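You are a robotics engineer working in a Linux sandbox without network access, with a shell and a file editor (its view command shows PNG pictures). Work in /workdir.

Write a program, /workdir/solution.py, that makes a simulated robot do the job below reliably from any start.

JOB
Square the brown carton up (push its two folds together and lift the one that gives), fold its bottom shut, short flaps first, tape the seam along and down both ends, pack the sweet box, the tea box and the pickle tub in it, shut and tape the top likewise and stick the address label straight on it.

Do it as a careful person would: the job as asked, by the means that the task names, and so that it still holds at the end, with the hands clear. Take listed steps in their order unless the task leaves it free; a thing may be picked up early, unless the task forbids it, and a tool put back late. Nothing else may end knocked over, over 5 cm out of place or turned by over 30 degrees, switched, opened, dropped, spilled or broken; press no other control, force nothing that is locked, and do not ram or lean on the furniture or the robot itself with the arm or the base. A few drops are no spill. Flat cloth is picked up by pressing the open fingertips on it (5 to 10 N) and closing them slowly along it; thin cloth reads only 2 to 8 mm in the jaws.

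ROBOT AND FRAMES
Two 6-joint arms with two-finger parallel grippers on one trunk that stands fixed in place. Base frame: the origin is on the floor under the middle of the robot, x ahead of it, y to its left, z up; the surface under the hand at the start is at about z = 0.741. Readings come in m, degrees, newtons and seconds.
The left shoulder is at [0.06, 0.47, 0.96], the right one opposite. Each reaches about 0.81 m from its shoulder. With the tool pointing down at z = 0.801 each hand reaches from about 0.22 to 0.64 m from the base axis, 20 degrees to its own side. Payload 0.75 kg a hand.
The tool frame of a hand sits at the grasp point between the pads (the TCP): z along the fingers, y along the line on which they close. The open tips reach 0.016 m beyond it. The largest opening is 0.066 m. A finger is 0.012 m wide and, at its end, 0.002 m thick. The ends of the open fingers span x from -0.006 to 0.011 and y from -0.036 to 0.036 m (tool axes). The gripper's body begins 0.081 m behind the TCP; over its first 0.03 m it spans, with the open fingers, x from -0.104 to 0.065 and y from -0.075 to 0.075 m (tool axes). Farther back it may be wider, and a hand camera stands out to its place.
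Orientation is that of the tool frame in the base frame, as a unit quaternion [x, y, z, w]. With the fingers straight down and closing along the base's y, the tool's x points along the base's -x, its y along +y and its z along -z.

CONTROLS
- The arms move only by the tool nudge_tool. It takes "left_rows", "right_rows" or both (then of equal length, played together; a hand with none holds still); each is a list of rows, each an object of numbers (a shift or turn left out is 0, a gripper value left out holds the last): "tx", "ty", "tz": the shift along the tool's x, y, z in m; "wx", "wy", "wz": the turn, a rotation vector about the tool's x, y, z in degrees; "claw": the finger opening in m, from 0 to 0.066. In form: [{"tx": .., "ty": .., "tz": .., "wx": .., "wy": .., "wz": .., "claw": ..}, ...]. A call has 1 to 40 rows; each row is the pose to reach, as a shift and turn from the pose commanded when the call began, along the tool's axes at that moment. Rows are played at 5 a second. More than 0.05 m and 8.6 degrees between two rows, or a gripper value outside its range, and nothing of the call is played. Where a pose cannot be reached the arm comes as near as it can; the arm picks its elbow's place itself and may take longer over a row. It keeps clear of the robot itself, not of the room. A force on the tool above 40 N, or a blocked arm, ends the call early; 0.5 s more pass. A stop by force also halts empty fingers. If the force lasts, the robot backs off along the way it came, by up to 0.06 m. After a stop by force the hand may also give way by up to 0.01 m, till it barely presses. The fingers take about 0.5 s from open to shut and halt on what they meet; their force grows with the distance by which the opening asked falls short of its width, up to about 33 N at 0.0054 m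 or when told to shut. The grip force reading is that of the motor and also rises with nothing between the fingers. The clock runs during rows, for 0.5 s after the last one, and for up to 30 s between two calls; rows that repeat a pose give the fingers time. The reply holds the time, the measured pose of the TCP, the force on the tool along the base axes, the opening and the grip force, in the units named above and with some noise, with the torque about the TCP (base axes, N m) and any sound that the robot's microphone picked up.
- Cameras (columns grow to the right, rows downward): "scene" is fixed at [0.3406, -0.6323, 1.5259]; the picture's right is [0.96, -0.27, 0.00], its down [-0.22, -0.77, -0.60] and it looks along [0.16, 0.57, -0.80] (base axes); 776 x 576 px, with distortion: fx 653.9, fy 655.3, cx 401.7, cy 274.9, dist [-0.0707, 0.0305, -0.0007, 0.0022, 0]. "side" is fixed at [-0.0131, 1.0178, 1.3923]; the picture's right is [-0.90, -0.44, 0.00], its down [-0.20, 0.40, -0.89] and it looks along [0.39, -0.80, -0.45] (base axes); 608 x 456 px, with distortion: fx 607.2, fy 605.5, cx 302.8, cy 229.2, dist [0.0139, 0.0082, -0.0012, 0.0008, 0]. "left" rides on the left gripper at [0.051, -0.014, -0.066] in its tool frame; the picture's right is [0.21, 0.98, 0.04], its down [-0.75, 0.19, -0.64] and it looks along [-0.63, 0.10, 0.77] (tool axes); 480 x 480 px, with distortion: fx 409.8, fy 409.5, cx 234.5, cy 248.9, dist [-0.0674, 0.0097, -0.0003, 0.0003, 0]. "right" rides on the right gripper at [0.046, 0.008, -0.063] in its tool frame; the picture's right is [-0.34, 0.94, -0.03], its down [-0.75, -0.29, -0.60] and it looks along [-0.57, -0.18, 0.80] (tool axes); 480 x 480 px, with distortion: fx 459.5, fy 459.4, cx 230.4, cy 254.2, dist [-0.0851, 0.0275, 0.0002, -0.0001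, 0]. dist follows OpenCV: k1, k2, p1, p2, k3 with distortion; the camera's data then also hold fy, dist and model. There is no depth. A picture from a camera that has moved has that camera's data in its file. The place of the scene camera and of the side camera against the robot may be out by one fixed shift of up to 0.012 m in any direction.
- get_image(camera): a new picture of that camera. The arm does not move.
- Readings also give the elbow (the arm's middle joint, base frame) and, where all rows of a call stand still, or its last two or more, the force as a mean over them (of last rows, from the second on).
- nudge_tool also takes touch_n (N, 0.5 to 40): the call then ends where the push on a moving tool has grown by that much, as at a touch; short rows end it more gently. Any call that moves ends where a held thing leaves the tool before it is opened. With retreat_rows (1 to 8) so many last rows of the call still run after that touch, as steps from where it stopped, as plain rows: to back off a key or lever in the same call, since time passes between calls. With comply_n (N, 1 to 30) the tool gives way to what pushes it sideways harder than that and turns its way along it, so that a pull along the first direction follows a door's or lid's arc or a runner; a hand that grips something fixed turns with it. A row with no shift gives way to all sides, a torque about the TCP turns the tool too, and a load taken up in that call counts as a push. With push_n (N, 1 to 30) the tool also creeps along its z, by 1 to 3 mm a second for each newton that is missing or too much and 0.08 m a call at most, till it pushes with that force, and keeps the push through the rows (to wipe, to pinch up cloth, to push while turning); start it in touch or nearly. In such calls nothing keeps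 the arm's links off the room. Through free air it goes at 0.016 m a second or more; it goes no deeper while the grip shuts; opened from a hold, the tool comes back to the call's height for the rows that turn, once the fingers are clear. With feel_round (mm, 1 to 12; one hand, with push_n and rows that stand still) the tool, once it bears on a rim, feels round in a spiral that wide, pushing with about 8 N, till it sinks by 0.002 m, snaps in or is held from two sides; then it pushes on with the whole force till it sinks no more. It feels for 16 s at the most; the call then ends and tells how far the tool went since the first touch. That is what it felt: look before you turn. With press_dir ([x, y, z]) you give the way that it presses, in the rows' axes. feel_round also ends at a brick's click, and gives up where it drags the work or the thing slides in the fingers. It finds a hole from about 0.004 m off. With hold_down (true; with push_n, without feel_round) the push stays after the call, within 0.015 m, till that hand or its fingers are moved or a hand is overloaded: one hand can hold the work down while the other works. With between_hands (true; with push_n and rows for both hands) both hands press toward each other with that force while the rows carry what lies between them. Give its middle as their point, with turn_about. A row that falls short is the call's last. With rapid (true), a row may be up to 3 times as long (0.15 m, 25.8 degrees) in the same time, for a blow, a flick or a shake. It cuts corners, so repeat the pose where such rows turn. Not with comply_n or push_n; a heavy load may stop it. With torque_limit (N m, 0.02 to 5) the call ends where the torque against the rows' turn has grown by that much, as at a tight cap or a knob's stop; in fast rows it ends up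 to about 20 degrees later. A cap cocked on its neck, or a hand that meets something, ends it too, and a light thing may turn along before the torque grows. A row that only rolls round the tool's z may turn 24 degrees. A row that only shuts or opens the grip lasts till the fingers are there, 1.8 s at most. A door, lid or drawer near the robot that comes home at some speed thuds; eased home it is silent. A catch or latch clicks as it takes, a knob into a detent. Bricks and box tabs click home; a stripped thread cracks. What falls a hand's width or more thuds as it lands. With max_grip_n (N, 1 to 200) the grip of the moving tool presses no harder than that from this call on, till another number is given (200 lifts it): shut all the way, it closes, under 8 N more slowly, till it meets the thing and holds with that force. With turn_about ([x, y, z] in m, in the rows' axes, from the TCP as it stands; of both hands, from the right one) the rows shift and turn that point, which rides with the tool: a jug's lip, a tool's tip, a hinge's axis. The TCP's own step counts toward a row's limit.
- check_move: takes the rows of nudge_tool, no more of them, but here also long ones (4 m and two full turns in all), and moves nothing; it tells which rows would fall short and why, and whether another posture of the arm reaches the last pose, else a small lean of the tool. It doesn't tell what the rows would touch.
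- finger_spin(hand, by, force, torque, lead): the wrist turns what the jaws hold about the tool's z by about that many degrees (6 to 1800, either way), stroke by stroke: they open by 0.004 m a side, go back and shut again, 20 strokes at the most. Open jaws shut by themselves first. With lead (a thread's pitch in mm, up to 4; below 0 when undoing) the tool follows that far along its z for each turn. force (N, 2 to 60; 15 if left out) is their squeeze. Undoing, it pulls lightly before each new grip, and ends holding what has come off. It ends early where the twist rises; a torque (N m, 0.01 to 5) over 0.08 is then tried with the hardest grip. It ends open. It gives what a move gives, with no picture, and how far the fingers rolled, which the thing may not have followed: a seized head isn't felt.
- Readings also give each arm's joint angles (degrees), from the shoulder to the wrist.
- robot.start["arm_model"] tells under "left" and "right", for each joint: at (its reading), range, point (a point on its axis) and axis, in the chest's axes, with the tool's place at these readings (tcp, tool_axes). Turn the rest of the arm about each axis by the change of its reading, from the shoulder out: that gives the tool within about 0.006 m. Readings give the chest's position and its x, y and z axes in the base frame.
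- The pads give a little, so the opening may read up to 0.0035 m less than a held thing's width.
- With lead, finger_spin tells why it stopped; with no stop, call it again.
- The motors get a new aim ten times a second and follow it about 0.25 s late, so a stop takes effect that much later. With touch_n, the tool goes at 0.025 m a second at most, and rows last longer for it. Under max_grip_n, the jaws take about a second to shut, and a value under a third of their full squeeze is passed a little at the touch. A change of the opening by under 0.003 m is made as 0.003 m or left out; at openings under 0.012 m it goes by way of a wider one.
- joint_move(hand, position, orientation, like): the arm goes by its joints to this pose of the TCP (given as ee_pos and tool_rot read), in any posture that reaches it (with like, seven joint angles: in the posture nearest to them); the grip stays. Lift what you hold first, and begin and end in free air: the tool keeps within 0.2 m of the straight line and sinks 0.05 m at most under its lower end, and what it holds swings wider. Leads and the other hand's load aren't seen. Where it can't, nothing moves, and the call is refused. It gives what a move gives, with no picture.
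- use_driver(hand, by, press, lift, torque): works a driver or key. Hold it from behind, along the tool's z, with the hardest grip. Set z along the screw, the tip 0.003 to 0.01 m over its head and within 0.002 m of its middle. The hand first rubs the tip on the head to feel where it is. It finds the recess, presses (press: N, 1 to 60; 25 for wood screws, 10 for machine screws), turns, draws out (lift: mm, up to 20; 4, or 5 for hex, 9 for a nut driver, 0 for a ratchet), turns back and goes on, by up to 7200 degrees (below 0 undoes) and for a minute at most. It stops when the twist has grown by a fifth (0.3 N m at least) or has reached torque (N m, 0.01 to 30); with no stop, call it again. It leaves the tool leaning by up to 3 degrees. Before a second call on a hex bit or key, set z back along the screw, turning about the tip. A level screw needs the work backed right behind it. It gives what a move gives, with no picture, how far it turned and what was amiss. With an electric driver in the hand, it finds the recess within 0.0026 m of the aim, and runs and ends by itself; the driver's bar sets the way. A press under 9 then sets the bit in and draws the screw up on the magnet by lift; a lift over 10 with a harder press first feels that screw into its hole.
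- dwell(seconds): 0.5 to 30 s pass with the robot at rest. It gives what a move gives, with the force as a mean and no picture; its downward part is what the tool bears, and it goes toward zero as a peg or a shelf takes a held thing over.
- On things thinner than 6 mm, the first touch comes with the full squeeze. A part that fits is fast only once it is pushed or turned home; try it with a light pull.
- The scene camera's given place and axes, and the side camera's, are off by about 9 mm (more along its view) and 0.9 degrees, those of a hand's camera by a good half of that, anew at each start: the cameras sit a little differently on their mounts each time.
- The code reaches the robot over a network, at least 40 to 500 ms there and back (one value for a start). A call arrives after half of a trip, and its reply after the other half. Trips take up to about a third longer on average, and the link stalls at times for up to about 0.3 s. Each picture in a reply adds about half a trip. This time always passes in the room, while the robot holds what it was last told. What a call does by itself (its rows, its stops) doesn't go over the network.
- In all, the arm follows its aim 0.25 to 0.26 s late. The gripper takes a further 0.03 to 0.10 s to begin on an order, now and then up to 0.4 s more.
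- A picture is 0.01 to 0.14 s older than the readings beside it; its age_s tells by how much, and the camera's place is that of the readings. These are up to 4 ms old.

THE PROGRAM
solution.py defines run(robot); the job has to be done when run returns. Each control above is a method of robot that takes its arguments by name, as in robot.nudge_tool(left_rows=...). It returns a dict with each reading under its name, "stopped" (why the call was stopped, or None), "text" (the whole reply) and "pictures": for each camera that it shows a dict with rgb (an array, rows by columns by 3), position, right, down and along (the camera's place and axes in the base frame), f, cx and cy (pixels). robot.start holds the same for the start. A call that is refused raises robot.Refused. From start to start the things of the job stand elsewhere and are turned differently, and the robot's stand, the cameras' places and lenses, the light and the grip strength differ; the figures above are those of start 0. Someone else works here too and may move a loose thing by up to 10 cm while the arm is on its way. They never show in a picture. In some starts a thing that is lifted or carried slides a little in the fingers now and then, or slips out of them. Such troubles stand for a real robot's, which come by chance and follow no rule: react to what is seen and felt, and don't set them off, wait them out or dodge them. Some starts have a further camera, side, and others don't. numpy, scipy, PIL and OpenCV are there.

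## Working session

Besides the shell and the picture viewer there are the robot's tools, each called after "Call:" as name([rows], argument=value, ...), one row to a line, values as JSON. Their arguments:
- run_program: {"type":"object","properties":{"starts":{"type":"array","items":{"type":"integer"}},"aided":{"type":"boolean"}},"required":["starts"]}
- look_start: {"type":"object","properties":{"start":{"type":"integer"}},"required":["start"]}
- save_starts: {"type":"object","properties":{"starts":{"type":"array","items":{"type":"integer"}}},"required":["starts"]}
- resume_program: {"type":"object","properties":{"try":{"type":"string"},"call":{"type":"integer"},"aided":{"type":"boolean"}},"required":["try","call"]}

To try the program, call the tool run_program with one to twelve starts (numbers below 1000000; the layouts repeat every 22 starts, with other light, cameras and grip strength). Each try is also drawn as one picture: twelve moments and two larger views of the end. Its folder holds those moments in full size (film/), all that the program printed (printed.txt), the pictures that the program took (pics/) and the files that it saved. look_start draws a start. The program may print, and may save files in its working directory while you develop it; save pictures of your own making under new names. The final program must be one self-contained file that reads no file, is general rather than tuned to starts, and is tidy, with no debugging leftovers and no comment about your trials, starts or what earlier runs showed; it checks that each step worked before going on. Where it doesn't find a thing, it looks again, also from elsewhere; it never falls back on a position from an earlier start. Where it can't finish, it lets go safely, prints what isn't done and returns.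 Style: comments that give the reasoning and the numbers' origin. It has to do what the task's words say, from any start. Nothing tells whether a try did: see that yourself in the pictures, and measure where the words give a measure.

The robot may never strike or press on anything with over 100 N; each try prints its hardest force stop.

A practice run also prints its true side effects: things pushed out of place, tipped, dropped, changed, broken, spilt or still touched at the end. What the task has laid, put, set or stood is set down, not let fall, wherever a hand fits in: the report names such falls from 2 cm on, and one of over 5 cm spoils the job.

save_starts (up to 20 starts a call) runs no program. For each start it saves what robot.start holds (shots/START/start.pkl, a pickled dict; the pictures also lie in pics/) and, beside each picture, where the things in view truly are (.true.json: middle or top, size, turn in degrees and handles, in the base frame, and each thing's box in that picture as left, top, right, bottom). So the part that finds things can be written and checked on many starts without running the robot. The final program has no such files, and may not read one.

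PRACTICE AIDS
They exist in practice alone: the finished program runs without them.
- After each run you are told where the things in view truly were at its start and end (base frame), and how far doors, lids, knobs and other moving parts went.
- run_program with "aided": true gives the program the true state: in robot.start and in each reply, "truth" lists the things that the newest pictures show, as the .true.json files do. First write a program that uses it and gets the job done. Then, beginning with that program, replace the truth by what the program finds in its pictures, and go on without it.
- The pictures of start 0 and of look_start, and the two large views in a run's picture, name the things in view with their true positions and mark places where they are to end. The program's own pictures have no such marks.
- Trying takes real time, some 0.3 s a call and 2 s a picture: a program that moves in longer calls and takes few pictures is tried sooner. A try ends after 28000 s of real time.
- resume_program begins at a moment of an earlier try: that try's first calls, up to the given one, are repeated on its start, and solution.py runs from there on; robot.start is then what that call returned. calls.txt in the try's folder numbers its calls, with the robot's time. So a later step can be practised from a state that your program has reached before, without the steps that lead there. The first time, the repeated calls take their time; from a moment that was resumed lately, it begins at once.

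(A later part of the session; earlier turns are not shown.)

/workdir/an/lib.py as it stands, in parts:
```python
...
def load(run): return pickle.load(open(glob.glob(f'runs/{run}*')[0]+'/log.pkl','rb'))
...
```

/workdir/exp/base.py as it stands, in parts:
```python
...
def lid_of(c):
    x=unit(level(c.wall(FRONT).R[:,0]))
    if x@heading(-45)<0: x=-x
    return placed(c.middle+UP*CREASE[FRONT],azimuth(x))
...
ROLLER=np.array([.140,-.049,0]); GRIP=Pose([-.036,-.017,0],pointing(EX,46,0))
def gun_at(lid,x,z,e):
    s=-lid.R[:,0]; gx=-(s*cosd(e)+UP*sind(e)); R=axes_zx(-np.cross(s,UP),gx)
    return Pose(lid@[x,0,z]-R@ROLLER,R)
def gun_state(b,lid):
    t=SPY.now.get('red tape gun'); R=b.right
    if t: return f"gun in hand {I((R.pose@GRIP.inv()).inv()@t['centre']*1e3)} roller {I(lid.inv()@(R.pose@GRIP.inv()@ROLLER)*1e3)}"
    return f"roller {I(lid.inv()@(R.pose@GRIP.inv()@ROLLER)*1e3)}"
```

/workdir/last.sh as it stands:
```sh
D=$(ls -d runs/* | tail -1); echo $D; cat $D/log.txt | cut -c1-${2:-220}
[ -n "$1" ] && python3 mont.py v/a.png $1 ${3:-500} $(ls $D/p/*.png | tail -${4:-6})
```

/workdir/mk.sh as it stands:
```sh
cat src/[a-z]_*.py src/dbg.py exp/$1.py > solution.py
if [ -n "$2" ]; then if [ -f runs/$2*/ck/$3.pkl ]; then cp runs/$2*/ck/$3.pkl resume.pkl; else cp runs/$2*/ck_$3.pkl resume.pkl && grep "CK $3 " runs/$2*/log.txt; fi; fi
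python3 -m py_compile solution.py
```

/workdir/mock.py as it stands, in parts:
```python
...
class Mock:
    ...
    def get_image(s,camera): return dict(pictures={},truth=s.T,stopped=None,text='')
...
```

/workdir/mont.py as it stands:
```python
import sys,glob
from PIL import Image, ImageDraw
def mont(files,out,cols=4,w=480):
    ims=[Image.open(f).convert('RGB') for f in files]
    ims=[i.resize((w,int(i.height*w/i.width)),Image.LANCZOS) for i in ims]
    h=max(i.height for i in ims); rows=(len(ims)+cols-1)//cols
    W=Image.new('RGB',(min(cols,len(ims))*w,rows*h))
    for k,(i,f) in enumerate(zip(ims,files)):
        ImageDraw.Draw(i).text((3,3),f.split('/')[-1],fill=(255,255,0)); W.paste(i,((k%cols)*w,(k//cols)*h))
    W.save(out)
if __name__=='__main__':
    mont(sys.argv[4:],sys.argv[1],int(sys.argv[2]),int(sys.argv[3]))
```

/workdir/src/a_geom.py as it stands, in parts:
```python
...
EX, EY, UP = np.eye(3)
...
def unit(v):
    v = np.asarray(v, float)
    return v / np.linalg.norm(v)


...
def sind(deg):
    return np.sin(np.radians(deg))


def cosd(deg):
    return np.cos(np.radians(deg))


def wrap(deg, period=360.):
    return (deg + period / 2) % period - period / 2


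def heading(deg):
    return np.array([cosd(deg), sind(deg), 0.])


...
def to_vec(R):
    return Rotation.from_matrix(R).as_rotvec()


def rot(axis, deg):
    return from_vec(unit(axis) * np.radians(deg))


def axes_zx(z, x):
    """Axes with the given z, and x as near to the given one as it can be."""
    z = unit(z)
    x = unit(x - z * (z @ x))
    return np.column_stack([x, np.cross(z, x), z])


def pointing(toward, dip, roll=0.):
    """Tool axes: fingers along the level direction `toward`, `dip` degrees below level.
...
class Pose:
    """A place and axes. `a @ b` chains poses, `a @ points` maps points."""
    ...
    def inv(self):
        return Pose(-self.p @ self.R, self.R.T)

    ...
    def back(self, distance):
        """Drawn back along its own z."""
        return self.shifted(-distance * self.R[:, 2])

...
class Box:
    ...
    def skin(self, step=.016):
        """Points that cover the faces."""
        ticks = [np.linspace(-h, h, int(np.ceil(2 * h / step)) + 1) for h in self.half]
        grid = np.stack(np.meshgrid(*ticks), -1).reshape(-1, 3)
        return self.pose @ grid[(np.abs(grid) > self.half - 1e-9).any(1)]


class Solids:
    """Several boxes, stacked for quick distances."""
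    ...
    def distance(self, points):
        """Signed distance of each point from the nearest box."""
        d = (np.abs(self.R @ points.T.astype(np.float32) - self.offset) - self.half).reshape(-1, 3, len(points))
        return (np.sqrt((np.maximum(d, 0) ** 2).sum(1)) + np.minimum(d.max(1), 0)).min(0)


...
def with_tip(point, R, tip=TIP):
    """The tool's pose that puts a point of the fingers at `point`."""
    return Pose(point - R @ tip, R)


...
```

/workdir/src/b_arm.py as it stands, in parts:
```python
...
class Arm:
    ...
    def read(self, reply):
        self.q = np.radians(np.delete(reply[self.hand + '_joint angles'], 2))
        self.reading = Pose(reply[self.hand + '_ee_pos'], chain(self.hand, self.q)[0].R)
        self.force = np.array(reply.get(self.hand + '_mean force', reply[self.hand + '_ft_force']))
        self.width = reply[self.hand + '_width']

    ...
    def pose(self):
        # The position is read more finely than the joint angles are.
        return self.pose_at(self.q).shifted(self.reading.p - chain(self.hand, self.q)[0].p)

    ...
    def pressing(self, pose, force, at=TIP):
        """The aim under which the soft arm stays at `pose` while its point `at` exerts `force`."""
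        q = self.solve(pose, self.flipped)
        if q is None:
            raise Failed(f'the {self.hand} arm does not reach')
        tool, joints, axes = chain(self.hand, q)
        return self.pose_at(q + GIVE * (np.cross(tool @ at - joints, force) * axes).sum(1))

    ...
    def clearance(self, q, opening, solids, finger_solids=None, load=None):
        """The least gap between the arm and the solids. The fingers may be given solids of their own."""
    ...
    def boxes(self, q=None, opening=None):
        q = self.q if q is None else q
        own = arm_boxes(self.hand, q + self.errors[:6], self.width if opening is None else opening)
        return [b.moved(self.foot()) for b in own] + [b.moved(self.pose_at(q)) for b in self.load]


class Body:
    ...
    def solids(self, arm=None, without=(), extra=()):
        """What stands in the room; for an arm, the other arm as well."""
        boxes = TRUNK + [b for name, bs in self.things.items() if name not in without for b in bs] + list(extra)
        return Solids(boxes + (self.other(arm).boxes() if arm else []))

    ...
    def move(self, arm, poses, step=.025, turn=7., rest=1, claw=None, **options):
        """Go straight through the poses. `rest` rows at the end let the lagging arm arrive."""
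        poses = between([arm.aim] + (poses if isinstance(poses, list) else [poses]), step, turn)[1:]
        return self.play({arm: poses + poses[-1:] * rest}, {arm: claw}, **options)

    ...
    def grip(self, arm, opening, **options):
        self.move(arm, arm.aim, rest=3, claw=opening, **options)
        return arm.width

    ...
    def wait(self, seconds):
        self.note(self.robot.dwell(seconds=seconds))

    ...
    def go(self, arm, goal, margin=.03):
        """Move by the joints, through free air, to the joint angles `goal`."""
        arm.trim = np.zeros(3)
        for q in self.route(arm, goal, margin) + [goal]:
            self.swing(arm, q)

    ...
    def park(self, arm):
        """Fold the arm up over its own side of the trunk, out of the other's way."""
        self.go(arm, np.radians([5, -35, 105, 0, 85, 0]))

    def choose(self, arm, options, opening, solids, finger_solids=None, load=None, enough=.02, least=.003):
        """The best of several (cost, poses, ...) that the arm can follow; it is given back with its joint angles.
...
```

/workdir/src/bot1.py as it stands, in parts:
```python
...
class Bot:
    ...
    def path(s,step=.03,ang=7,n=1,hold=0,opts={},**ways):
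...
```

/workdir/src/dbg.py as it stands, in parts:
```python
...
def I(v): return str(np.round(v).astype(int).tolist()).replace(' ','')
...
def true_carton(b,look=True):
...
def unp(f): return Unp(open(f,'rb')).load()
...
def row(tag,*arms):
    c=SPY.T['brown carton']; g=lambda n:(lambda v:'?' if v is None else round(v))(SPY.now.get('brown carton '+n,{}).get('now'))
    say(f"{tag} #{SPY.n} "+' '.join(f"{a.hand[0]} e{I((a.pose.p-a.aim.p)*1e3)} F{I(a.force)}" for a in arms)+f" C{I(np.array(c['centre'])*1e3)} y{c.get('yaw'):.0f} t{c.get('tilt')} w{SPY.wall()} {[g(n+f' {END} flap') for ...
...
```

View /workdir/v/a.png

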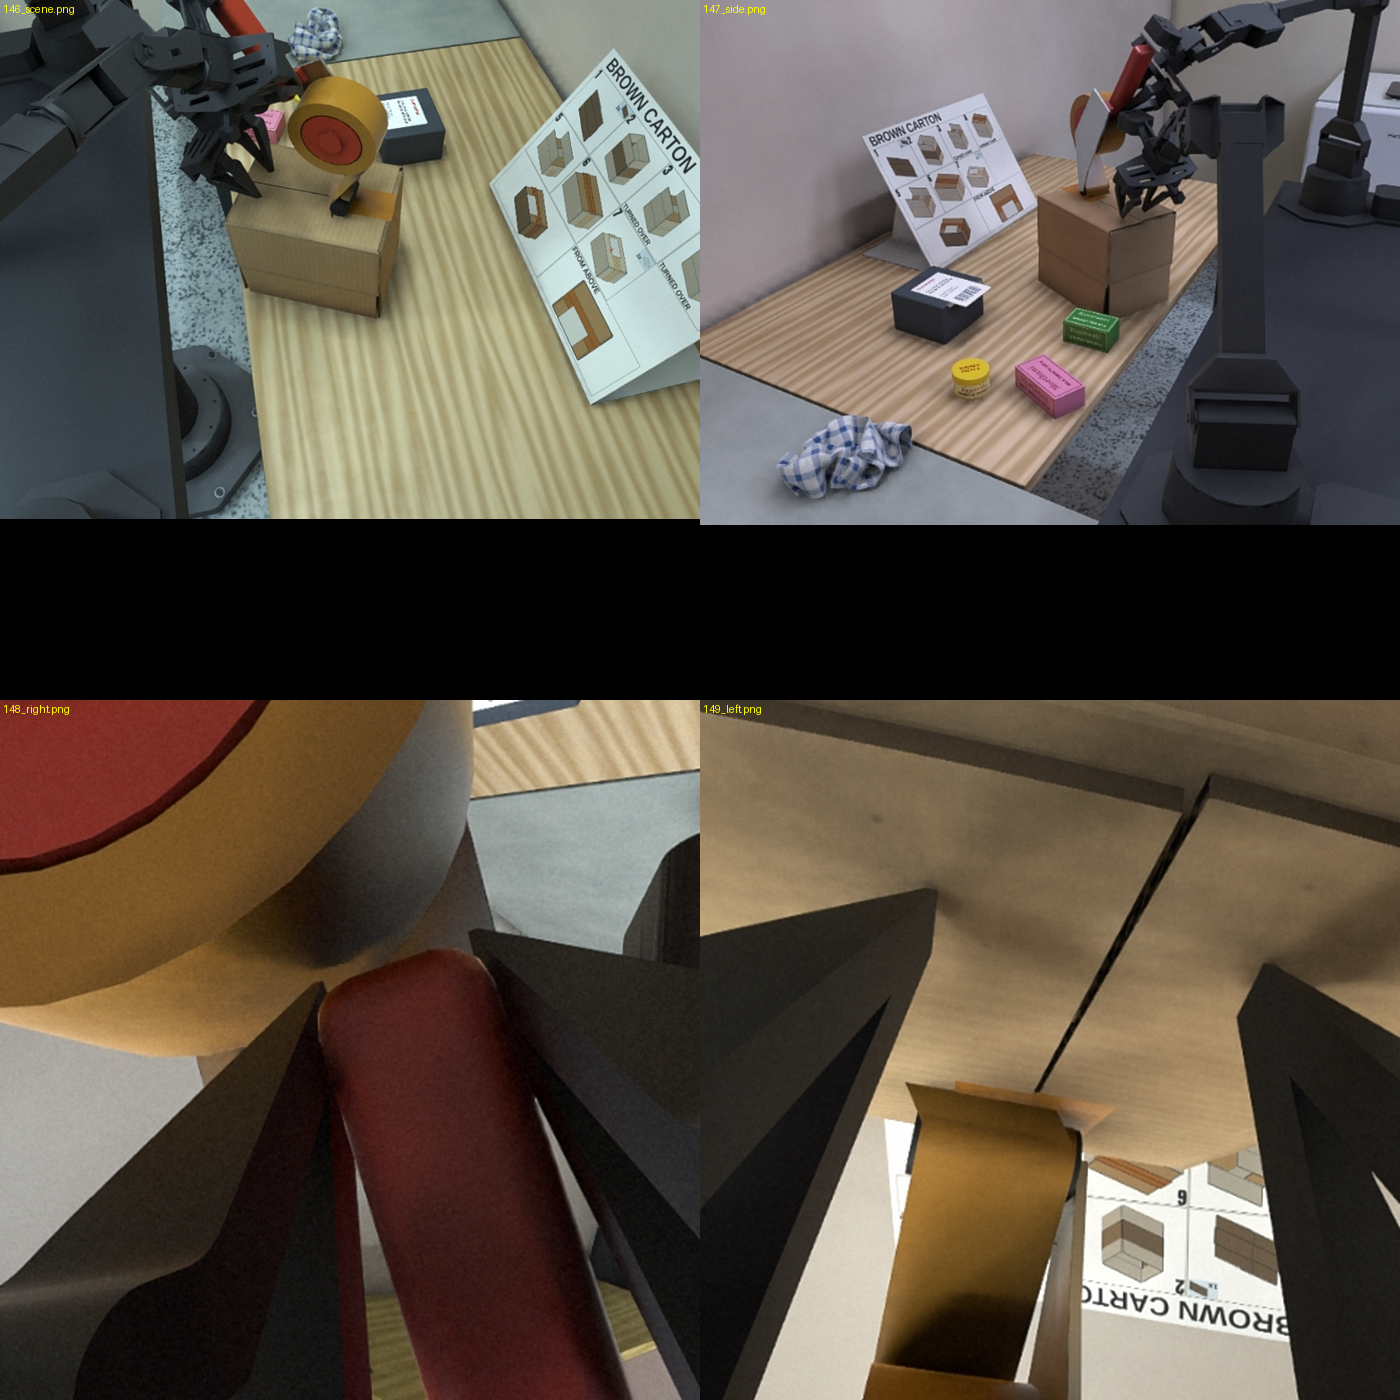

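```bash
cd /workdir && cat near.py; python3 near.py 034 145 right; python3 near.py 034 145 left
```

```text
"""near.py RUN n hand : which part of the hand is near which part of the carton (start-0 calibration)"""
import sys,glob,os
os.makedirs('/tmp/mock',exist_ok=True); D=os.path.abspath(glob.glob(f'runs/{sys.argv[1]}*')[0]); src=''.join(open(f).read() for f in sorted(glob.glob('src/[a-z]_*.py'))+['src/dbg.py']); os.chdir('/tmp/mock'); exec(src)
LL=pickle.load(open(D+'/log.pkl','rb'))
class RB: start={}; Refused=None
SPY=Spy(RB)
for e in LL:
    if e['n']<=int(sys.argv[2]) and 'left_ee_pos' in e['reply']: SPY.eat(e['reply'],'start',{}); last=e
class B: things={}
c=true_carton(B,False); a=Arm(sys.argv[3]); a.errors=last['errors'][sys.argv[3]=='right']; a.read(last['reply']); P=a.pose
parts={f'flap{k,e}':c.flap_box(k,e) for k,e in c.flaps}; parts.update({f'wall{k}':c.wall_box(k) for k in range(4)})
out=[]
for n,bx in parts.items():
    for j,pts in enumerate([x.skin(.004) for x in BODY]+[finger_points(round(a.width,3))]):
        d=Solids([bx]).distance(P@pts); out.append((d.min(),n,j,I(pts[d.argmin()]*1e3)))
for o in sorted(out)[:6]: print(round(o[0]*1e3,1),*o[1:])
print('tip in carton',I((P@TIP-c.middle)@c.pose.R*1e3))
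n=-P.R[2]; top=(c.flap(BACK,BOTTOM)@[0,.05,-.002])[2]
print('n',n.round(2),'support',round((P.p[2]-top)*1e3,1),'shell',round(max(n@[x,0,15.5] for x in(-1,10)),1),'pad',round(max(n@[x,0,16] for x in(-6,6)),1))
160.2 flap(0, -1) 7 [10,13,16]
160.2 flap(2, -1) 7 [10,13,16]
161.9 flap(0, -1) 1 [67,36,-64]
163.6 wall0 1 [67,36,-64]
164.2 flap(3, -1) 7 [10,13,16]
166.7 flap(3, -1) 1 [67,36,-64]
tip in carton [-10,-222,2]
n [0.62 0.51 0.6 ] support 182.1 shell 15.5 pad 13.3
0.0 flap(0, -1) 7 [10,-26,16]
0.1 flap(2, -1) 7 [10,26,16]
3.8 flap(3, -1) 7 [10,-26,16]
23.5 wall3 7 [13,-33,0]
41.8 wall0 7 [15,-37,-10]
44.7 wall2 7 [15,37,-10]
tip in carton [-72,-55,-2]
n [ 0.54 -0.    0.84] support 18.5 shell 18.4 pad 16.7
```

```bash
cd /workdir && cat > dev.py <<'E'
"""from dev import * : loads the sources into this namespace (offline analysis)"""
import sys,glob,os
_src=''.join(open(f).read() for f in sorted(glob.glob('/workdir/src/[a-z]_*.py'))+['/workdir/src/dbg.py','/workdir/exp/base.py'])
_cwd=os.getcwd(); os.makedirs('/tmp/mock',exist_ok=True); os.chdir('/tmp/mock'); exec(compile(_src,'src','exec')); os.chdir(_cwd)
def ck(run,n):
    return unp(glob.glob(f'/workdir/runs/{run}*/ck/{n}.pkl')[0])
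def runlog(run): return pickle.load(open(glob.glob(f'/workdir/runs/{run}*/log.pkl')[0],'rb'))
say=print
E
cat > /tmp/t.py <<'E'
import sys; sys.path.insert(0,'/workdir')
from dev import *
for n in (143,144,145):
    _,T,b=ck('034',n); L,R=b.arms
    P=R.pose; out=[]
    for j,bx in enumerate(L.boxes()):
        S=Solids([bx])
        for k,pts in enumerate([x.skin(.006) for x in R.boxes()]):
            d=S.distance(pts); out.append((round(d.min()*1e3),j,k,I(P.inv()@pts[d.argmin()]*1e3),I(L.pose.inv()@pts[d.argmin()]*1e3)))
    print(n,sorted(out)[:4], I(np.degrees(R.q)),I(np.degrees(L.q)))
E
python3 /tmp/t.py
```

```text
143 [(52, 3, 0, '[-11,76,-75]', '[-166,-43,-143]'), (70, 3, 8, '[15,37,-11]', '[-184,-15,-71]'), (82, 3, 7, '[-12,24,17]', '[-196,25,-67]'), (86, 3, 1, '[40,36,-63]', '[-191,-69,-88]')] [35,8,83,14,43,-41] [67,35,68,-24,53,50]
144 [(14, 3, 8, '[21,36,-12]', '[-132,-20,-91]'), (27, 3, 7, '[-1,23,16]', '[-144,16,-85]'), (31, 3, 0, '[-5,58,-76]', '[-122,-48,-157]'), (40, 3, 11, '[-4,9,20]', '[-157,21,-83]')] [46,3,91,-5,37,-24] [67,35,68,-24,53,50]
145 [(-16, 3, 8, '[-7,37,-12]', '[-101,-5,-121]'), (-5, 3, 7, '[16,24,-6]', '[-113,-18,-101]'), (9, 3, 11, '[23,10,-1]', '[-126,-20,-92]'), (18, 3, 13, '[34,4,5]', '[-132,-24,-79]')] [55,1,96,-32,38,0] [67,35,68,-25,53,50]
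```

```bash
cd /workdir
cat exp/base.py > exp/e24.py; cat >> exp/e24.py <<'E'

def main(b):
    L,R=b.arms; c=b.c; lid=lid_of(c); x,y=lid.R[:,0],lid.R[:,1]
    at=GRIP.inv()@ROLLER
    def g(xx,z,e,F=(0,0,0)): return R.pressing(gun_at(lid,xx,z,e)@GRIP,lid.R@F,at)
    b.move(R,g(.04,.014,85,(0,0,-6)),step=.008); row(gun_state(b,lid),L,R)
    P=L.pose; b.move(L,P,step=.01); row('L light',L); b.move(L,P.back(.03),step=.01); row('L off',L); b.wait(2); row('wait',L)
    hold=with_tip(lid@[0,.058,.002],pointing(-y,58,180),np.array([.01,0,.0155]))
    opts=[(abs(a)*1e-4+(r==180)*.005,[h.back(.04),h],a,r) for a in(0,20,40) for r in(0,180) for h in [with_tip(lid@[0,.058,.002],pointing(rot(UP,a)@-y,55,r))]]
    b.move(L,P.back(.08)); b.grip(L,.05)
    q,w,a,r=b.choose(L,opts,.05,b.solids(L,without=['carton']),least=-.05); say(a,r,L.clearance(q[-1],.05,b.solids(L,without=['carton'])))
    b.robot.get_image(camera='scene')
    b.park(L)
    for xx,e in((0,80),(-.04,70),(-.08,60),(-.105,55)):
        b.move(R,g(xx,.014,e,(-2,0,-8)),step=.008); row(gun_state(b,lid),R)
    b.robot.get_image(camera='scene'); b.robot.get_image(camera='side')
E
sh mk.sh e24 034 144; python3 mock.py r | cut -c1-150
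```

```text
gun in hand [-36,-39,1] roller [46,-9,-12] #145 l e[-1,-15,36] F[0,0,0] r e[9,-1,-13] F[0,0,0] C[386,-158,868] y-30 t90 w91.0 [90,90,90,90]
L light #146 l e[-3,-13,51] F[0,0,0] C[386,-158,868] y-30 t90 w91.0 [90,90,90,90]
L off #147 l e[-5,-8,44] F[0,0,0] C[386,-158,868] y-30 t90 w91.0 [90,90,90,90]
wait #148 l e[-5,-8,44] F[0,0,0] C[386,-158,868] y-30 t90 w91.0 [90,90,90,90]
20 0 0.03758052736520767
gun in hand [-27,28,1] roller [-8,-10,-12] #153 r e[4,-1,-8] F[0,0,0] C[386,-158,868] y-30 t90 w91.0 [90,90,90,90]
gun in hand [1,94,-1] roller [-49,-12,-13] #154 r e[4,-2,-8] F[0,0,0] C[386,-158,868] y-30 t90 w91.0 [90,90,90,90]
gun in hand [41,154,0] roller [-89,-13,-19] #155 r e[5,0,-15] F[0,0,0] C[386,-158,868] y-30 t90 w91.0 [90,90,90,90]
gun in hand [76,181,1] roller [-114,-10,-15] #156 r e[6,1,-10] F[0,0,0] C[386,-158,868] y-30 t90 w91.0 [90,90,90,90]
real 0
```

Call:
resume_program(try="034_start0", call=144, aided=true)

```text
start 0: the program ran to its end; ended at 312 s after 14 calls; force stops 0; side effects: parcel gun is still touched; picture: runs/035_start0/film.png
truly, at the start (base frame, m): brown carton middle [0.477, -0.1, 0.743], turned -93.0 degrees; sweet box middle [0.367, 0.255, 0.76], turned -28.0 degrees; brown carton inside top [0.432, -0.098, 0.82], turned -93.0 degrees; tea box middle [0.37, 0.083, 0.762], turned 177.0 degrees; pickle tub middle [0.48, 0.294, 0.761], turned -135.0 degrees; address label middle [0.605, 0.148, 0.816], turned -93.0 degrees; brown carton left bottom flap middle [0.394, -0.066, 0.75], turned to 0.0 degrees (shut 90.0, open 0.0); brown carton front bottom flap middle [0.388, -0.096, 0.743], turned to 0.0 degrees (shut 90.0, open 0.0); brown carton back bottom flap middle [0.38, -0.245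, 0.752], turned to 0.0 degrees (shut 90.0, open 0.0); brown carton left wall middle [0.478, -0.07, 0.75], turned to 2.0 degrees (shut 90.0, open 0.0); brown carton right bottom flap middle [0.383, -0.276, 0.746], turned to -0.0 degrees (shut 90.0, open 0.0); brown carton back wall middle [0.469, -0.25, 0.752], turned to 178.0 degrees (shut 90.0, open 0.0); brown carton right wall middle [0.467, -0.28, 0.746], turned to 2.0 degrees (shut 90.0, open 0.0); brown carton left top flap middle [0.563, -0.075, 0.75], turned to 0.0 degrees (shut 90.0, open 0.0); brown carton front top flap middle [0.566, -0.105, 0.743], turned to 0.0 degrees (shut 90.0, open 0.0); brown carton back top flap middle [0.558, -0.255, 0.752], turned to 0.0 degrees (shut 90.0, open 0.0)
truly, at the end (base frame, m): brown carton middle [0.384, -0.154, 0.871], turned -30.0 degrees; sweet box middle [0.367, 0.255, 0.76], turned -28.0 degrees; brown carton inside top [0.42, -0.087, 0.915], turned -30.0 degrees; tea box middle [0.37, 0.086, 0.762], turned 179.0 degrees; pickle tub middle [0.48, 0.294, 0.761], turned -135.0 degrees; address label middle [0.605, 0.148, 0.816], turned -93.0 degrees; red tape gun middle [0.291, -0.017, 1.075], turned -30.0 degrees; brown carton left bottom flap middle [0.36, -0.051, 0.915], turned to 90.0 degrees (shut 90.0, open 0.0); brown carton left wall middle [0.327, -0.034, 0.868], turned to 91.0 degrees (shut 90.0, open 0.0); brown carton back bottom flap middle [0.437, -0.052, 0.921], turned to 90.3 degrees (shut 90.0, open 0.0); brown carton front bottom flap middle [0.401, -0.12, 0.921], turned to 90.3 degrees (shut 90.0, open 0.0); brown carton back wall middle [0.457, -0.019, 0.871], turned to 89.0 degrees (shut 90.0, open 0.0); brown carton right bottom flap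 middle [0.478, -0.12, 0.92], turned to 90.0 degrees (shut 90.0, open 0.0); brown carton left top flap middle [0.329, -0.035, 0.783], turned to -1.3 degrees (shut 90.0, open 0.0); brown carton right wall middle [0.513, -0.139, 0.874], turned to 91.0 degrees (shut 90.0, open 0.0); brown carton front top flap middle [0.387, -0.154, 0.782], turned to 2.1 degrees (shut 90.0, open 0.0)
truly, parts that move: brown carton left bottom flap turns from 90 (shut) to 0 (open) degrees: 0 at the start, 0 to 90 on the way, 90 at the end; brown carton front bottom flap turns from 90 (shut) to 0 (open) degrees: 0 at the start, 0 to 90.3 on the way, 90.3 at the end; brown carton back bottom flap turns from 90 (shut) to 0 (open) degrees: 0 at the start, 0 to 90.3 on the way, 90.3 at the end; brown carton left wall turns from 90 (shut) to 0 (open) degrees: 2 at the start, 2 to 91 on the way, 91 at the end; brown carton right bottom flap turns from 90 (shut) to 0 (open) degrees: -0 at the start, -0 to 90 on the way, 90 at the end; brown carton back wall turns from 90 (shut) to 0 (open) degrees: 178 at the start, 88.9 to 178 on the way, 89 at the end; brown carton right wall turns from 90 (shut) to 0 (open) degrees: 2 at the start, 2 to 91 on the way, 91 at the end; brown carton left top flap turns from 90 (shut) to 0 (open) degrees: 0 at the start, -1.3 to 0 on the way, -1.3 at the end
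```

```bash
cd /workdir && sh last.sh 2 200 600 2
```

```text
runs/035_start0
TEXT 145 ['heard: rip']
gun in hand [-3,-2,-2] roller [43,-4,13] #145 l e[1,-18,54] F[-3,4,25] r e[2,-2,13] F[-6,-4,1] C[386,-158,868] y-30 t90 w91.0 [90,90,90,90]
L light #146 l e[0,1,1] F[0,1,-3] C[386,-158,868] y-30 t90 w91.0 [90,90,90,90]
L off #147 l e[1,2,-2] F[4,-7,-1] C[386,-158,868] y-30 t90 w91.0 [90,90,90,90]
wait #148 l e[1,2,-2] F[3,-7,0] C[386,-158,868] y-30 t90 w91.0 [90,90,90,90]
20 0 0.03670261800289154
TEXT 153 ['heard: rip, rip']
gun in hand [-3,-2,-3] roller [-4,-2,14] #153 r e[5,-3,18] F[5,3,6] C[387,-157,868] y-30 t90 w91.0 [90,90,90,90]
TEXT 154 ['heard: rip']
gun in hand [-3,-2,-2] roller [-45,-3,14] #154 r e[4,-3,18] F[4,3,5] C[387,-156,868] y-30 t90 w91.0 [90,90,90,90]
TEXT 155 ['heard: rip']
gun in hand [-3,-1,-2] roller [-78,-4,12] #155 r e[8,-5,15] F[1,-4,5] C[387,-156,868] y-30 t90 w91.0 [90,90,90,90]
TEXT 156 ['heard: rip']
gun in hand [-3,-1,-1] roller [-109,-5,12] #156 r e[5,-3,15] F[0,-3,2] C[384,-154,871] y-30 t90 w91.0 [90,90,90,90]
real 39
```

View /workdir/v/a.png

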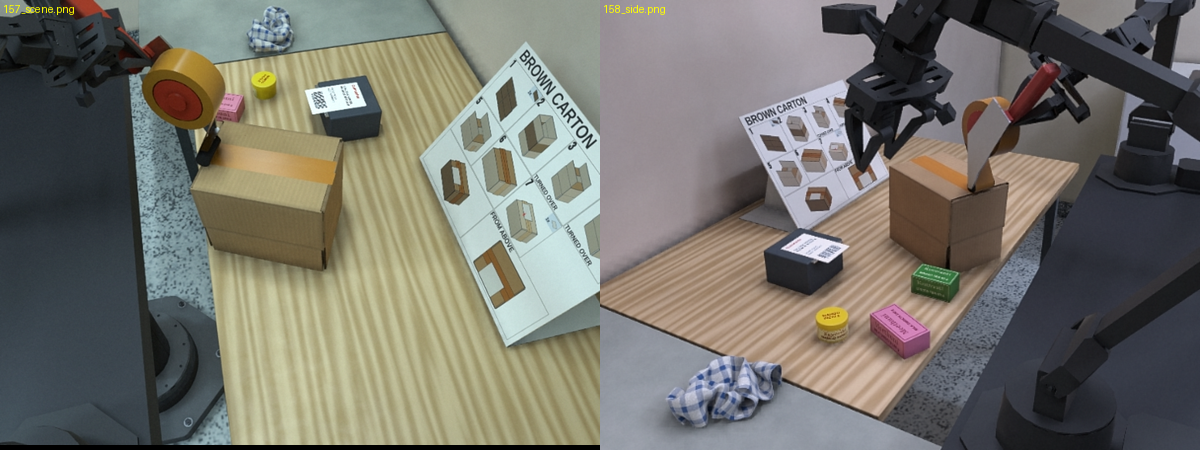

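```bash
cd /workdir
cat exp/base.py > exp/e25.py; cat >> exp/e25.py <<'E'

def main(b):
    L,R=b.arms; c=true_carton(b); lid=lid_of(c); x,y=lid.R[:,0],lid.R[:,1]
    at=GRIP.inv()@ROLLER
    def g(xx,z,e,F=(0,0,0)): return R.pressing(gun_at(lid,xx,z,e)@GRIP,lid.R@F,at)
    opts=[(abs(a)*1e-4+(r==180)*.005,[h.back(.04),h],a,r) for a in(0,20,40) for r in(0,180) for h in [with_tip(lid@[0.0,.05,.002],pointing(rot(UP,a)@-y,60,r))]]
    q,w,a,r=b.choose(L,opts,.05,b.solids(L,without=['carton']),least=-.05); say(a,r)
    b.go(L,q[0]); b.move(L,[w[1],L.pressing(w[1],-UP*16)],step=.01); row('hold',L,R)
    b.move(R,g(-.107,.014,35,(-2,0,-5)),step=.008); row(gun_state(b,lid),L,R)
    for a in(45,90):
        b.move(R,[g(-.109-.012*sind(k),.002+.012*cosd(k),35-k/9,(5*sind(k)-2*cosd(k),0,-5*cosd(k))) for k in(a-22,a)],step=.005); row(gun_state(b,lid),L,R)
    for z in(-.03,-.065):
        b.move(R,g(-.121,z,25,(5,0,0)),step=.006); row(gun_state(b,lid),L,R)
    b.robot.get_image(camera='side')
    for e in(40,50,60,70):
        b.move(R,g(-.121,-.065,e,(5,0,0)),step=.006,turn=3); row(f'{e} '+gun_state(b,lid),L,R)
    b.robot.get_image(camera='side')
E
sh mk.sh e25 035 155; python3 mock.py r | cut -c1-150 | tail -3
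```

```text
70 gun in hand [-67,9,1] roller [-82,-2,-53] #168 l e[-3,1,-10] F[0,0,0] r e[11,-7,10] F[0,0,0] C[387,-156,868] y-30 t90 w91.0 [90,90,90,90]
real 0
```

Call:
resume_program(try="035_start0", call=155, aided=true)

```text
start 0: the program ran to its end; ended at 336 s after 14 calls; force stops 0; side effects: parcel back bottom is still touched; parcel gun is still touched; picture: runs/036_start0/film.png
truly, at the start (base frame, m): brown carton middle [0.477, -0.1, 0.743], turned -93.0 degrees; sweet box middle [0.367, 0.255, 0.76], turned -28.0 degrees; brown carton inside top [0.432, -0.098, 0.82], turned -93.0 degrees; tea box middle [0.37, 0.083, 0.762], turned 177.0 degrees; pickle tub middle [0.48, 0.294, 0.761], turned -135.0 degrees; address label middle [0.605, 0.148, 0.816], turned -93.0 degrees; brown carton left bottom flap middle [0.394, -0.066, 0.75], turned to 0.0 degrees (shut 90.0, open 0.0); brown carton front bottom flap middle [0.388, -0.096, 0.743], turned to 0.0 degrees (shut 90.0, open 0.0); brown carton back bottom flap middle [0.38, -0.245, 0.752], turned to 0.0 degrees (shut 90.0, open 0.0); brown carton left wall middle [0.478, -0.07, 0.75], turned to 2.0 degrees (shut 90.0, open 0.0); brown carton right bottom flap middle [0.383, -0.276, 0.746], turned to -0.0 degrees (shut 90.0, open 0.0); brown carton back wall middle [0.469, -0.25, 0.752], turned to 178.0 degrees (shut 90.0, open 0.0); brown carton right wall middle [0.467, -0.28, 0.746], turned to 2.0 degrees (shut 90.0, open 0.0); brown carton left top flap middle [0.563, -0.075, 0.75], turned to 0.0 degrees (shut 90.0, open 0.0); brown carton front top flap middle [0.566, -0.105, 0.743], turned to 0.0 degrees (shut 90.0, open 0.0); brown carton back top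 flap middle [0.558, -0.255, 0.752], turned to 0.0 degrees (shut 90.0, open 0.0)
truly, at the end (base frame, m): brown carton middle [0.386, -0.158, 0.868], turned -30.0 degrees; sweet box middle [0.367, 0.255, 0.76], turned -28.0 degrees; brown carton inside top [0.424, -0.091, 0.912], turned -30.0 degrees; tea box middle [0.37, 0.086, 0.762], turned 179.0 degrees; pickle tub middle [0.48, 0.294, 0.761], turned -135.0 degrees; address label middle [0.605, 0.148, 0.816], turned -93.0 degrees; brown carton back bottom flap middle [0.44, -0.056, 0.918], turned to 90.3 degrees (shut 90.0, open 0.0); red tape gun middle [0.304, -0.018, 1.013], turned -27.0 degrees; brown carton back wall middle [0.459, -0.023, 0.868], turned to 89.0 degrees (shut 90.0, open 0.0); brown carton left bottom flap middle [0.363, -0.056, 0.914], turned to 90.0 degrees (shut 90.0, open 0.0); brown carton right bottom flap middle [0.482, -0.125, 0.914], turned to 90.0 degrees (shut 90.0, open 0.0); brown carton front bottom flap middle [0.405, -0.125, 0.918], turned to 90.2 degrees (shut 90.0, open 0.0); brown carton left wall middle [0.33, -0.038, 0.868], turned to 91.0 degrees (shut 90.0, open 0.0); brown carton right wall middle [0.516, -0.143, 0.868], turned to 91.0 degrees (shut 90.0, open 0.0); brown carton back top flap middle [0.46, -0.022, 0.779], turned to -1.1 degrees (shut 90.0, open 0.0); brown carton left top flap middle [0.329, -0.037, 0.783], turned to -1.3 degrees (shut 90.0, open 0.0)
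truly, parts that move: brown carton left bottom flap turns from 90 (shut) to 0 (open) degrees: 0 at the start, 0 to 90 on the way, 90 at the end; brown carton front bottom flap turns from 90 (shut) to 0 (open) degrees: 0 at the start, 0 to 90.3 on the way, 90.2 at the end; brown carton back bottom flap turns from 90 (shut) to 0 (open) degrees: 0 at the start, 0 to 90.3 on the way, 90.3 at the end; brown carton left wall turns from 90 (shut) to 0 (open) degrees: 2 at the start, 2 to 91 on the way, 91 at the end; brown carton right bottom flap turns from 90 (shut) to 0 (open) degrees: -0 at the start, -0 to 90 on the way, 90 at the end; brown carton back wall turns from 90 (shut) to 0 (open) degrees: 178 at the start, 88.9 to 178 on the way, 89 at the end; brown carton right wall turns from 90 (shut) to 0 (open) degrees: 2 at the start, 2 to 91 on the way, 91 at the end; brown carton left top flap turns from 90 (shut) to 0 (open) degrees: 0 at the start, -1.3 to 0 on the way, -1.3 at the end
```

```bash
cd /workdir && sh last.sh 2 200 600 2
```

```text
runs/036_start0
20 0
hold #158 l e[5,-9,47] F[4,-2,28] r e[8,-5,15] F[0,-4,4] C[386,-158,868] y-30 t90 w91.0 [90,90,90,90]
TEXT 159 ['heard: rip']
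gun in hand [-2,-1,-2] roller [-117,-5,3] #159 l e[5,-9,47] F[-8,10,21] r e[0,0,2] F[0,-7,-4] C[386,-158,868] y-30 t90 w91.0 [90,90,90,90]
gun in hand [-2,-2,-1] roller [-118,-7,2] #160 l e[5,-9,47] F[-8,9,21] r e[-5,0,2] F[-1,-7,-3] C[386,-158,868] y-30 t90 w91.0 [90,90,90,90]
gun in hand [-2,-2,-1] roller [-115,0,8] #161 l e[5,-9,47] F[-8,9,20] r e[-9,3,7] F[-1,-1,-2] C[386,-158,868] y-30 t90 w91.0 [90,90,90,90]
TEXT 162 ['heard: rip']
gun in hand [-2,-2,-1] roller [-117,-3,-29] #162 l e[5,-9,47] F[-9,9,22] r e[-11,3,2] F[-3,2,-1] C[386,-158,868] y-30 t90 w91.0 [90,90,90,90]
gun in hand [-2,-2,-1] roller [-117,-3,-65] #163 l e[5,-9,47] F[-8,8,22] r e[-11,3,3] F[-3,1,-1] C[386,-158,868] y-30 t90 w91.0 [90,90,90,90]
40 gun in hand [-1,-3,-2] roller [-114,-4,-66] #165 l e[5,-9,47] F[-8,9,20] r e[-9,3,-1] F[-3,9,-6] C[386,-158,868] y-30 t90 w91.0 [90,90,90,90]
50 gun in hand [-1,-3,-2] roller [-118,-2,-64] #166 l e[5,-9,47] F[-7,8,21] r e[-14,6,0] F[-2,9,-5] C[386,-158,868] y-30 t90 w91.0 [90,90,90,90]
60 gun in hand [-1,-3,-1] roller [-128,0,-60] #167 l e[5,-9,47] F[-6,8,20] r e[-21,11,5] F[-5,10,-2] C[386,-158,868] y-30 t90 w91.0 [90,90,90,90]
70 gun in hand [-1,-3,-1] roller [-135,5,-54] #168 l e[5,-9,47] F[-7,7,21] r e[-26,15,12] F[-6,8,3] C[386,-158,868] y-30 t90 w91.0 [90,90,90,90]
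real 39
```

View /workdir/v/a.png

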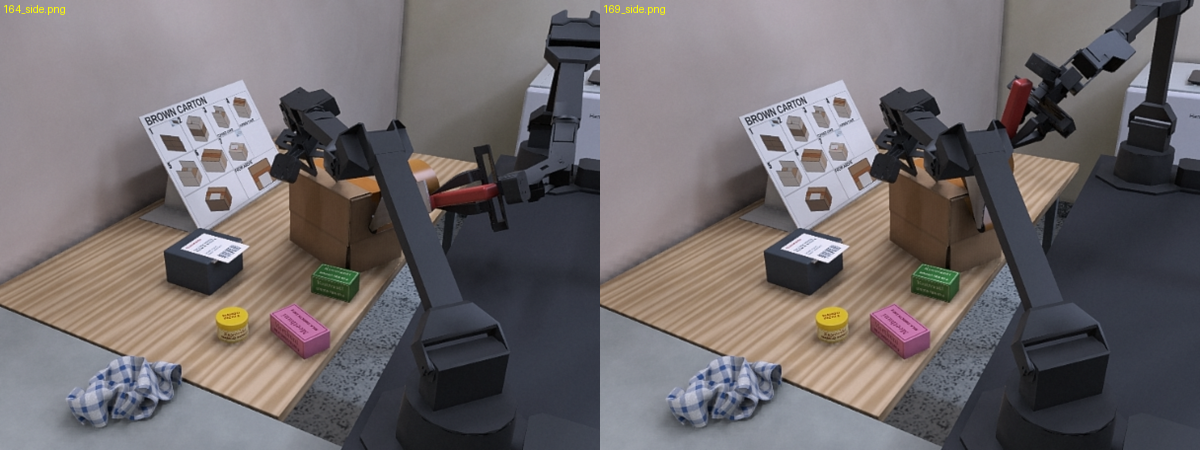

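```bash
cd /workdir && cat >> exp/base.py <<'E'
def look_at(b,arm,target,dirs,dist=.25,name=None):
    """point the hand camera at target"""
    cam=Pose([.05,0,-.065],axes_zx(np.array([-.6,0,.8]),EY))
    opts=[]
    for k,(az,dip) in enumerate(dirs):
        z=heading(az)*cosd(dip)-UP*sind(dip)
        for r in range(0,360,30):
            C=Pose(target-z*dist,axes_zx(z,heading(az-90))@rot(UP,r)); opts.append((k*.002+abs(wrap(r))*2e-5,[C@cam.inv()]))
    q,w=b.choose(arm,opts,arm.width,b.solids(arm),least=.015); b.go(arm,q[0]); b.wait(.5); b.robot.get_image(camera=arm.hand)
E
cat exp/base.py > exp/e26.py; cat >> exp/e26.py <<'E'

def main(b):
    L,R=b.arms; c=b.c; lid=lid_of(c); x,y=lid.R[:,0],lid.R[:,1]
    at=GRIP.inv()@ROLLER
    def g(xx,z,e,F=(0,0,0)): return R.pressing(gun_at(lid,xx,z,e)@GRIP,lid.R@F,at)
    for xx,z in((-.14,-.06),(-.16,-.06),(-.18,-.04)):
        b.move(R,g(xx,z,70),step=.006,turn=3); row(gun_state(b,lid),L,R)
    b.robot.get_image(camera='scene'); b.robot.get_image(camera='side')
E
sh mk.sh e26 036 168
```

```text
(no output)
```

Call:
resume_program(try="036_start0", call=168, aided=true)

```text
start 0: the program ran to its end; ended at 342 s after 5 calls; force stops 0; side effects: parcel back bottom is still touched; parcel gun is still touched; picture: runs/037_start0/film.png
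truly, at the start (base frame, m): brown carton middle [0.477, -0.1, 0.743], turned -93.0 degrees; sweet box middle [0.367, 0.255, 0.76], turned -28.0 degrees; brown carton inside top [0.432, -0.098, 0.82], turned -93.0 degrees; tea box middle [0.37, 0.083, 0.762], turned 177.0 degrees; pickle tub middle [0.48, 0.294, 0.761], turned -135.0 degrees; address label middle [0.605, 0.148, 0.816], turned -93.0 degrees; brown carton left bottom flap middle [0.394, -0.066, 0.75], turned to 0.0 degrees (shut 90.0, open 0.0); brown carton front bottom flap middle [0.388, -0.096, 0.743], turned to 0.0 degrees (shut 90.0, open 0.0); brown carton back bottom flap middle [0.38, -0.245, 0.752], turned to 0.0 degrees (shut 90.0, open 0.0); brown carton left wall middle [0.478, -0.07, 0.75], turned to 2.0 degrees (shut 90.0, open 0.0); brown carton right bottom flap middle [0.383, -0.276, 0.746], turned to -0.0 degrees (shut 90.0, open 0.0); brown carton back wall middle [0.469, -0.25, 0.752], turned to 178.0 degrees (shut 90.0, open 0.0); brown carton right wall middle [0.467, -0.28, 0.746], turned to 2.0 degrees (shut 90.0, open 0.0); brown carton left top flap middle [0.563, -0.075, 0.75], turned to 0.0 degrees (shut 90.0, open 0.0); brown carton front top flap middle [0.566, -0.105, 0.743], turned to 0.0 degrees (shut 90.0, open 0.0); brown carton back top flap middle [0.558, -0.255, 0.752], turned to 0.0 degrees (shut 90.0, open 0.0)
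truly, at the end (base frame, m): brown carton middle [0.386, -0.158, 0.868], turned -30.0 degrees; sweet box middle [0.367, 0.255, 0.76], turned -28.0 degrees; brown carton inside top [0.424, -0.091, 0.912], turned -30.0 degrees; tea box middle [0.37, 0.086, 0.762], turned 179.0 degrees; pickle tub middle [0.48, 0.294, 0.761], turned -135.0 degrees; address label middle [0.605, 0.148, 0.816], turned -93.0 degrees; brown carton back bottom flap middle [0.44, -0.056, 0.918], turned to 90.3 degrees (shut 90.0, open 0.0); red tape gun middle [0.264, 0.0, 1.024], turned -33.0 degrees; brown carton back wall middle [0.459, -0.023, 0.868], turned to 89.0 degrees (shut 90.0, open 0.0); brown carton left bottom flap middle [0.363, -0.056, 0.914], turned to 90.0 degrees (shut 90.0, open 0.0); brown carton right bottom flap middle [0.482, -0.125, 0.914], turned to 90.0 degrees (shut 90.0, open 0.0); brown carton front bottom flap middle [0.405, -0.125, 0.918], turned to 90.2 degrees (shut 90.0, open 0.0); brown carton left wall middle [0.33, -0.038, 0.868], turned to 91.0 degrees (shut 90.0, open 0.0); brown carton right wall middle [0.516, -0.143, 0.868], turned to 91.0 degrees (shut 90.0, open 0.0); brown carton back top flap middle [0.46, -0.022, 0.779], turned to -1.1 degrees (shut 90.0, open 0.0); brown carton left top flap middle [0.329, -0.037, 0.783], turned to -1.3 degrees (shut 90.0, open 0.0)
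truly, parts that move: brown carton left bottom flap turns from 90 (shut) to 0 (open) degrees: 0 at the start, 0 to 90 on the way, 90 at the end; brown carton front bottom flap turns from 90 (shut) to 0 (open) degrees: 0 at the start, 0 to 90.3 on the way, 90.2 at the end; brown carton back bottom flap turns from 90 (shut) to 0 (open) degrees: 0 at the start, 0 to 90.3 on the way, 90.3 at the end; brown carton left wall turns from 90 (shut) to 0 (open) degrees: 2 at the start, 2 to 91 on the way, 91 at the end; brown carton right bottom flap turns from 90 (shut) to 0 (open) degrees: -0 at the start, -0 to 90 on the way, 90 at the end; brown carton back wall turns from 90 (shut) to 0 (open) degrees: 178 at the start, 89 to 178 on the way, 89 at the end; brown carton right wall turns from 90 (shut) to 0 (open) degrees: 2 at the start, 2 to 91 on the way, 91 at the end; brown carton left top flap turns from 90 (shut) to 0 (open) degrees: 0 at the start, -1.3 to 0 on the way, -1.3 at the end
```

```bash
cd /workdir && sh last.sh 2 200 700 2
```

```text
runs/037_start0
gun in hand [0,-4,-1] roller [-137,-4,-54] #169 l e[5,-9,47] F[-7,8,22] r e[2,-5,6] F[-1,-5,-4] C[386,-158,868] y-30 t90 w91.0 [90,90,90,90]
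gun in hand [0,-3,-1] roller [-159,-6,-60] #170 l e[5,-9,47] F[-6,7,22] r e[1,-3,0] F[0,-7,-5] C[386,-158,868] y-30 t90 w91.0 [90,90,90,90]
gun in hand [1,-3,-1] roller [-178,-6,-41] #171 l e[5,-9,47] F[-7,7,22] r e[1,-3,-1] F[0,-5,-6] C[386,-158,868] y-30 t90 w91.0 [90,90,90,90]
real 9
```

View /workdir/v/a.png

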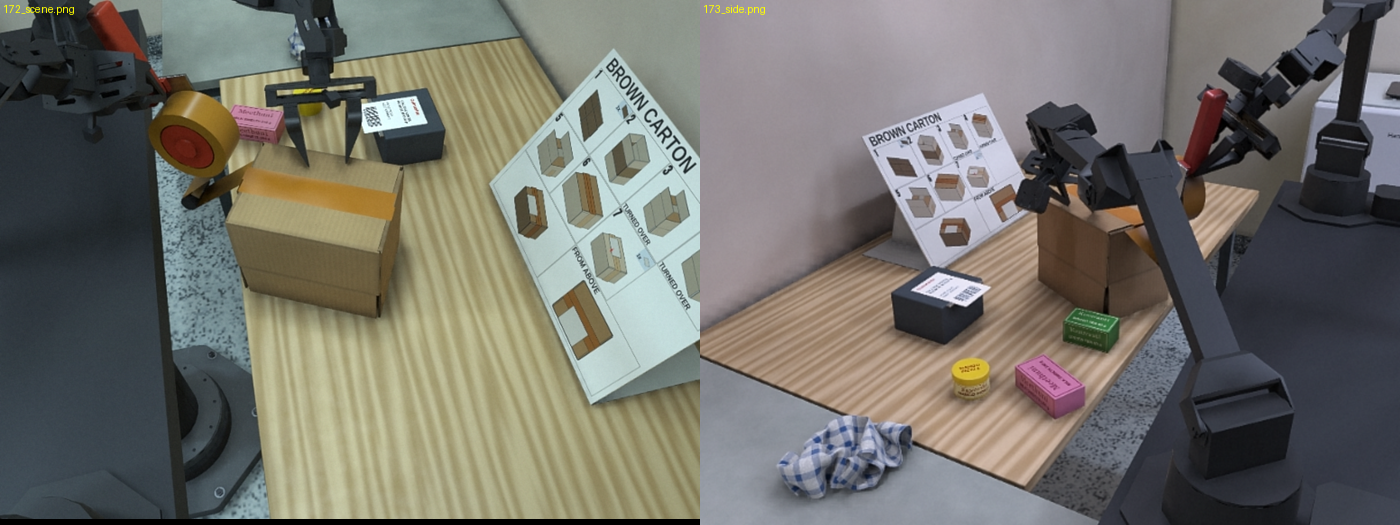

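```bash
cd /workdir && python3 - <<'E'
import re
s=open('exp/base.py').read()
a=s.index('def gun_state'); z=s.index('def look_at')
s=s[:a]+'''def true_gun(t,nominal):
    h=np.array([-.0937,-.018,0]); d=np.array(t['handles'][0])-t['centre']
    R=Rotation.align_vectors([unit(d),nominal.R[:,2]],[unit(h),UP],weights=[100,1])[0].as_matrix()
    return Pose(t['centre'],R)
def gun_state(b,lid):
    t=SPY.now.get('red tape gun'); N=b.right.pose@GRIP.inv()
    if not t or not t.get('handles'): return f"roller? {I(lid.inv()@(N@ROLLER)*1e3)}"
    G=true_gun(t,N); D=N.inv()@G; gx=lid.R.T@G.R[:,0]
    return f"slip {I(D.p*1e3)}{I(np.degrees(to_vec(D.R)))} roller {I(lid.inv()@(G@ROLLER)*1e3)} e{np.degrees(np.arctan2(-gx[2],gx[0])):.0f}"
'''+s[z:]
open('exp/base.py','w').write(s)
E
cat > /tmp/t.py <<'E'
import sys; sys.path.insert(0,'/workdir')
import dev
from dev import *
class S: pass
for run,ns in (('033',(129,130,135,138,140,141)),('034',(142,143,144)),('035',(145,153,155)),('036',(159,160,161,162,163,165,166,167,168)),('037',(169,170,171))):
  for n in ns:
    _,T,b=ck(run,n); S.now=T; dev.SPY=S
    print(n,gun_state(b,lid_of(b.c)),I(b.right.force@lid_of(b.c).R))
E
python3 /tmp/t.py
```

```text
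129 slip [-1,0,-2][0,0,1] roller [365,-249,-147] e-0 [0,0,2]
130 slip [-1,0,-1][0,0,1] roller [322,-295,-98] e1 [4,1,-8]
135 slip [-4,-2,-4][0,0,1] roller [144,2,-35] e110 [-7,-6,-6]
138 slip [-3,-2,-4][0,0,0] roller [123,0,-43] e110 [12,10,-2]
140 slip [-4,-2,-4][0,0,1] roller [122,-4,-42] e109 [13,10,-2]
141 slip [-3,-2,-4][0,0,1] roller [123,-4,-8] e109 [-7,-8,-8]
142 slip [-4,-2,-3][0,0,1] roller [114,-2,9] e80 [7,7,0]
143 slip [-4,-2,-3][0,0,1] roller [91,2,16] e74 [5,7,0]
144 slip [-4,-2,-2][0,0,0] roller [52,1,16] e68 [3,8,2]
145 slip [-3,-2,-2][0,0,1] roller [43,-2,16] e84 [-3,-6,1]
153 slip [-3,-2,-3][0,0,1] roller [-4,1,16] e80 [3,5,6]
155 slip [-3,-1,-2][0,1,2] roller [-75,0,16] e57 [3,-3,5]
159 slip [-2,-1,-2][0,1,0] roller [-120,-2,3] e36 [3,-6,-4]
160 slip [-2,-2,-1][0,1,-1] roller [-122,-4,0] e32 [3,-6,-3]
161 slip [-2,-2,-1][0,0,-2] roller [-121,2,4] e27 [-1,-1,-2]
162 slip [-2,-2,-1][0,1,-2] roller [-122,0,-33] e27 [-4,0,-1]
163 slip [-2,-2,-1][0,0,-1] roller [-122,-1,-68] e27 [-3,-1,-1]
165 slip [-1,-3,-2][0,1,-3] roller [-124,0,-71] e43 [-7,6,-6]
166 slip [-1,-3,-2][0,1,-2] roller [-127,2,-68] e52 [-6,7,-5]
167 slip [-1,-3,-1][0,0,-2] roller [-137,2,-62] e62 [-9,6,-2]
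168 slip [-1,-3,-1][0,-1,-3] roller [-146,4,-54] e73 [-10,4,3]
169 slip [0,-4,-1][0,0,-4] roller [-150,-3,-54] e74 [2,-5,-4]
170 slip [0,-3,-1][0,0,-4] roller [-173,-4,-60] e74 [3,-6,-5]
171 slip [1,-3,-1][0,0,-4] roller [-190,-4,-42] e74 [2,-5,-6]
```

```bash
cd /workdir && ls -t v | head -20; python3 - <<'E'
import cv2,numpy as np
a=cv2.imread('runs/037_start0/p/172_scene.png')[90:270,150:330]; b=cv2.imread('runs/035_start0/p/157_scene.png')[60:240,170:350]
cv2.imwrite('v/a.png',cv2.resize(np.hstack([a,b]),None,fx=3.6,fy=3.6,interpolation=cv2.INTER_CUBIC))
E
```

```text
a.png
b.png
```

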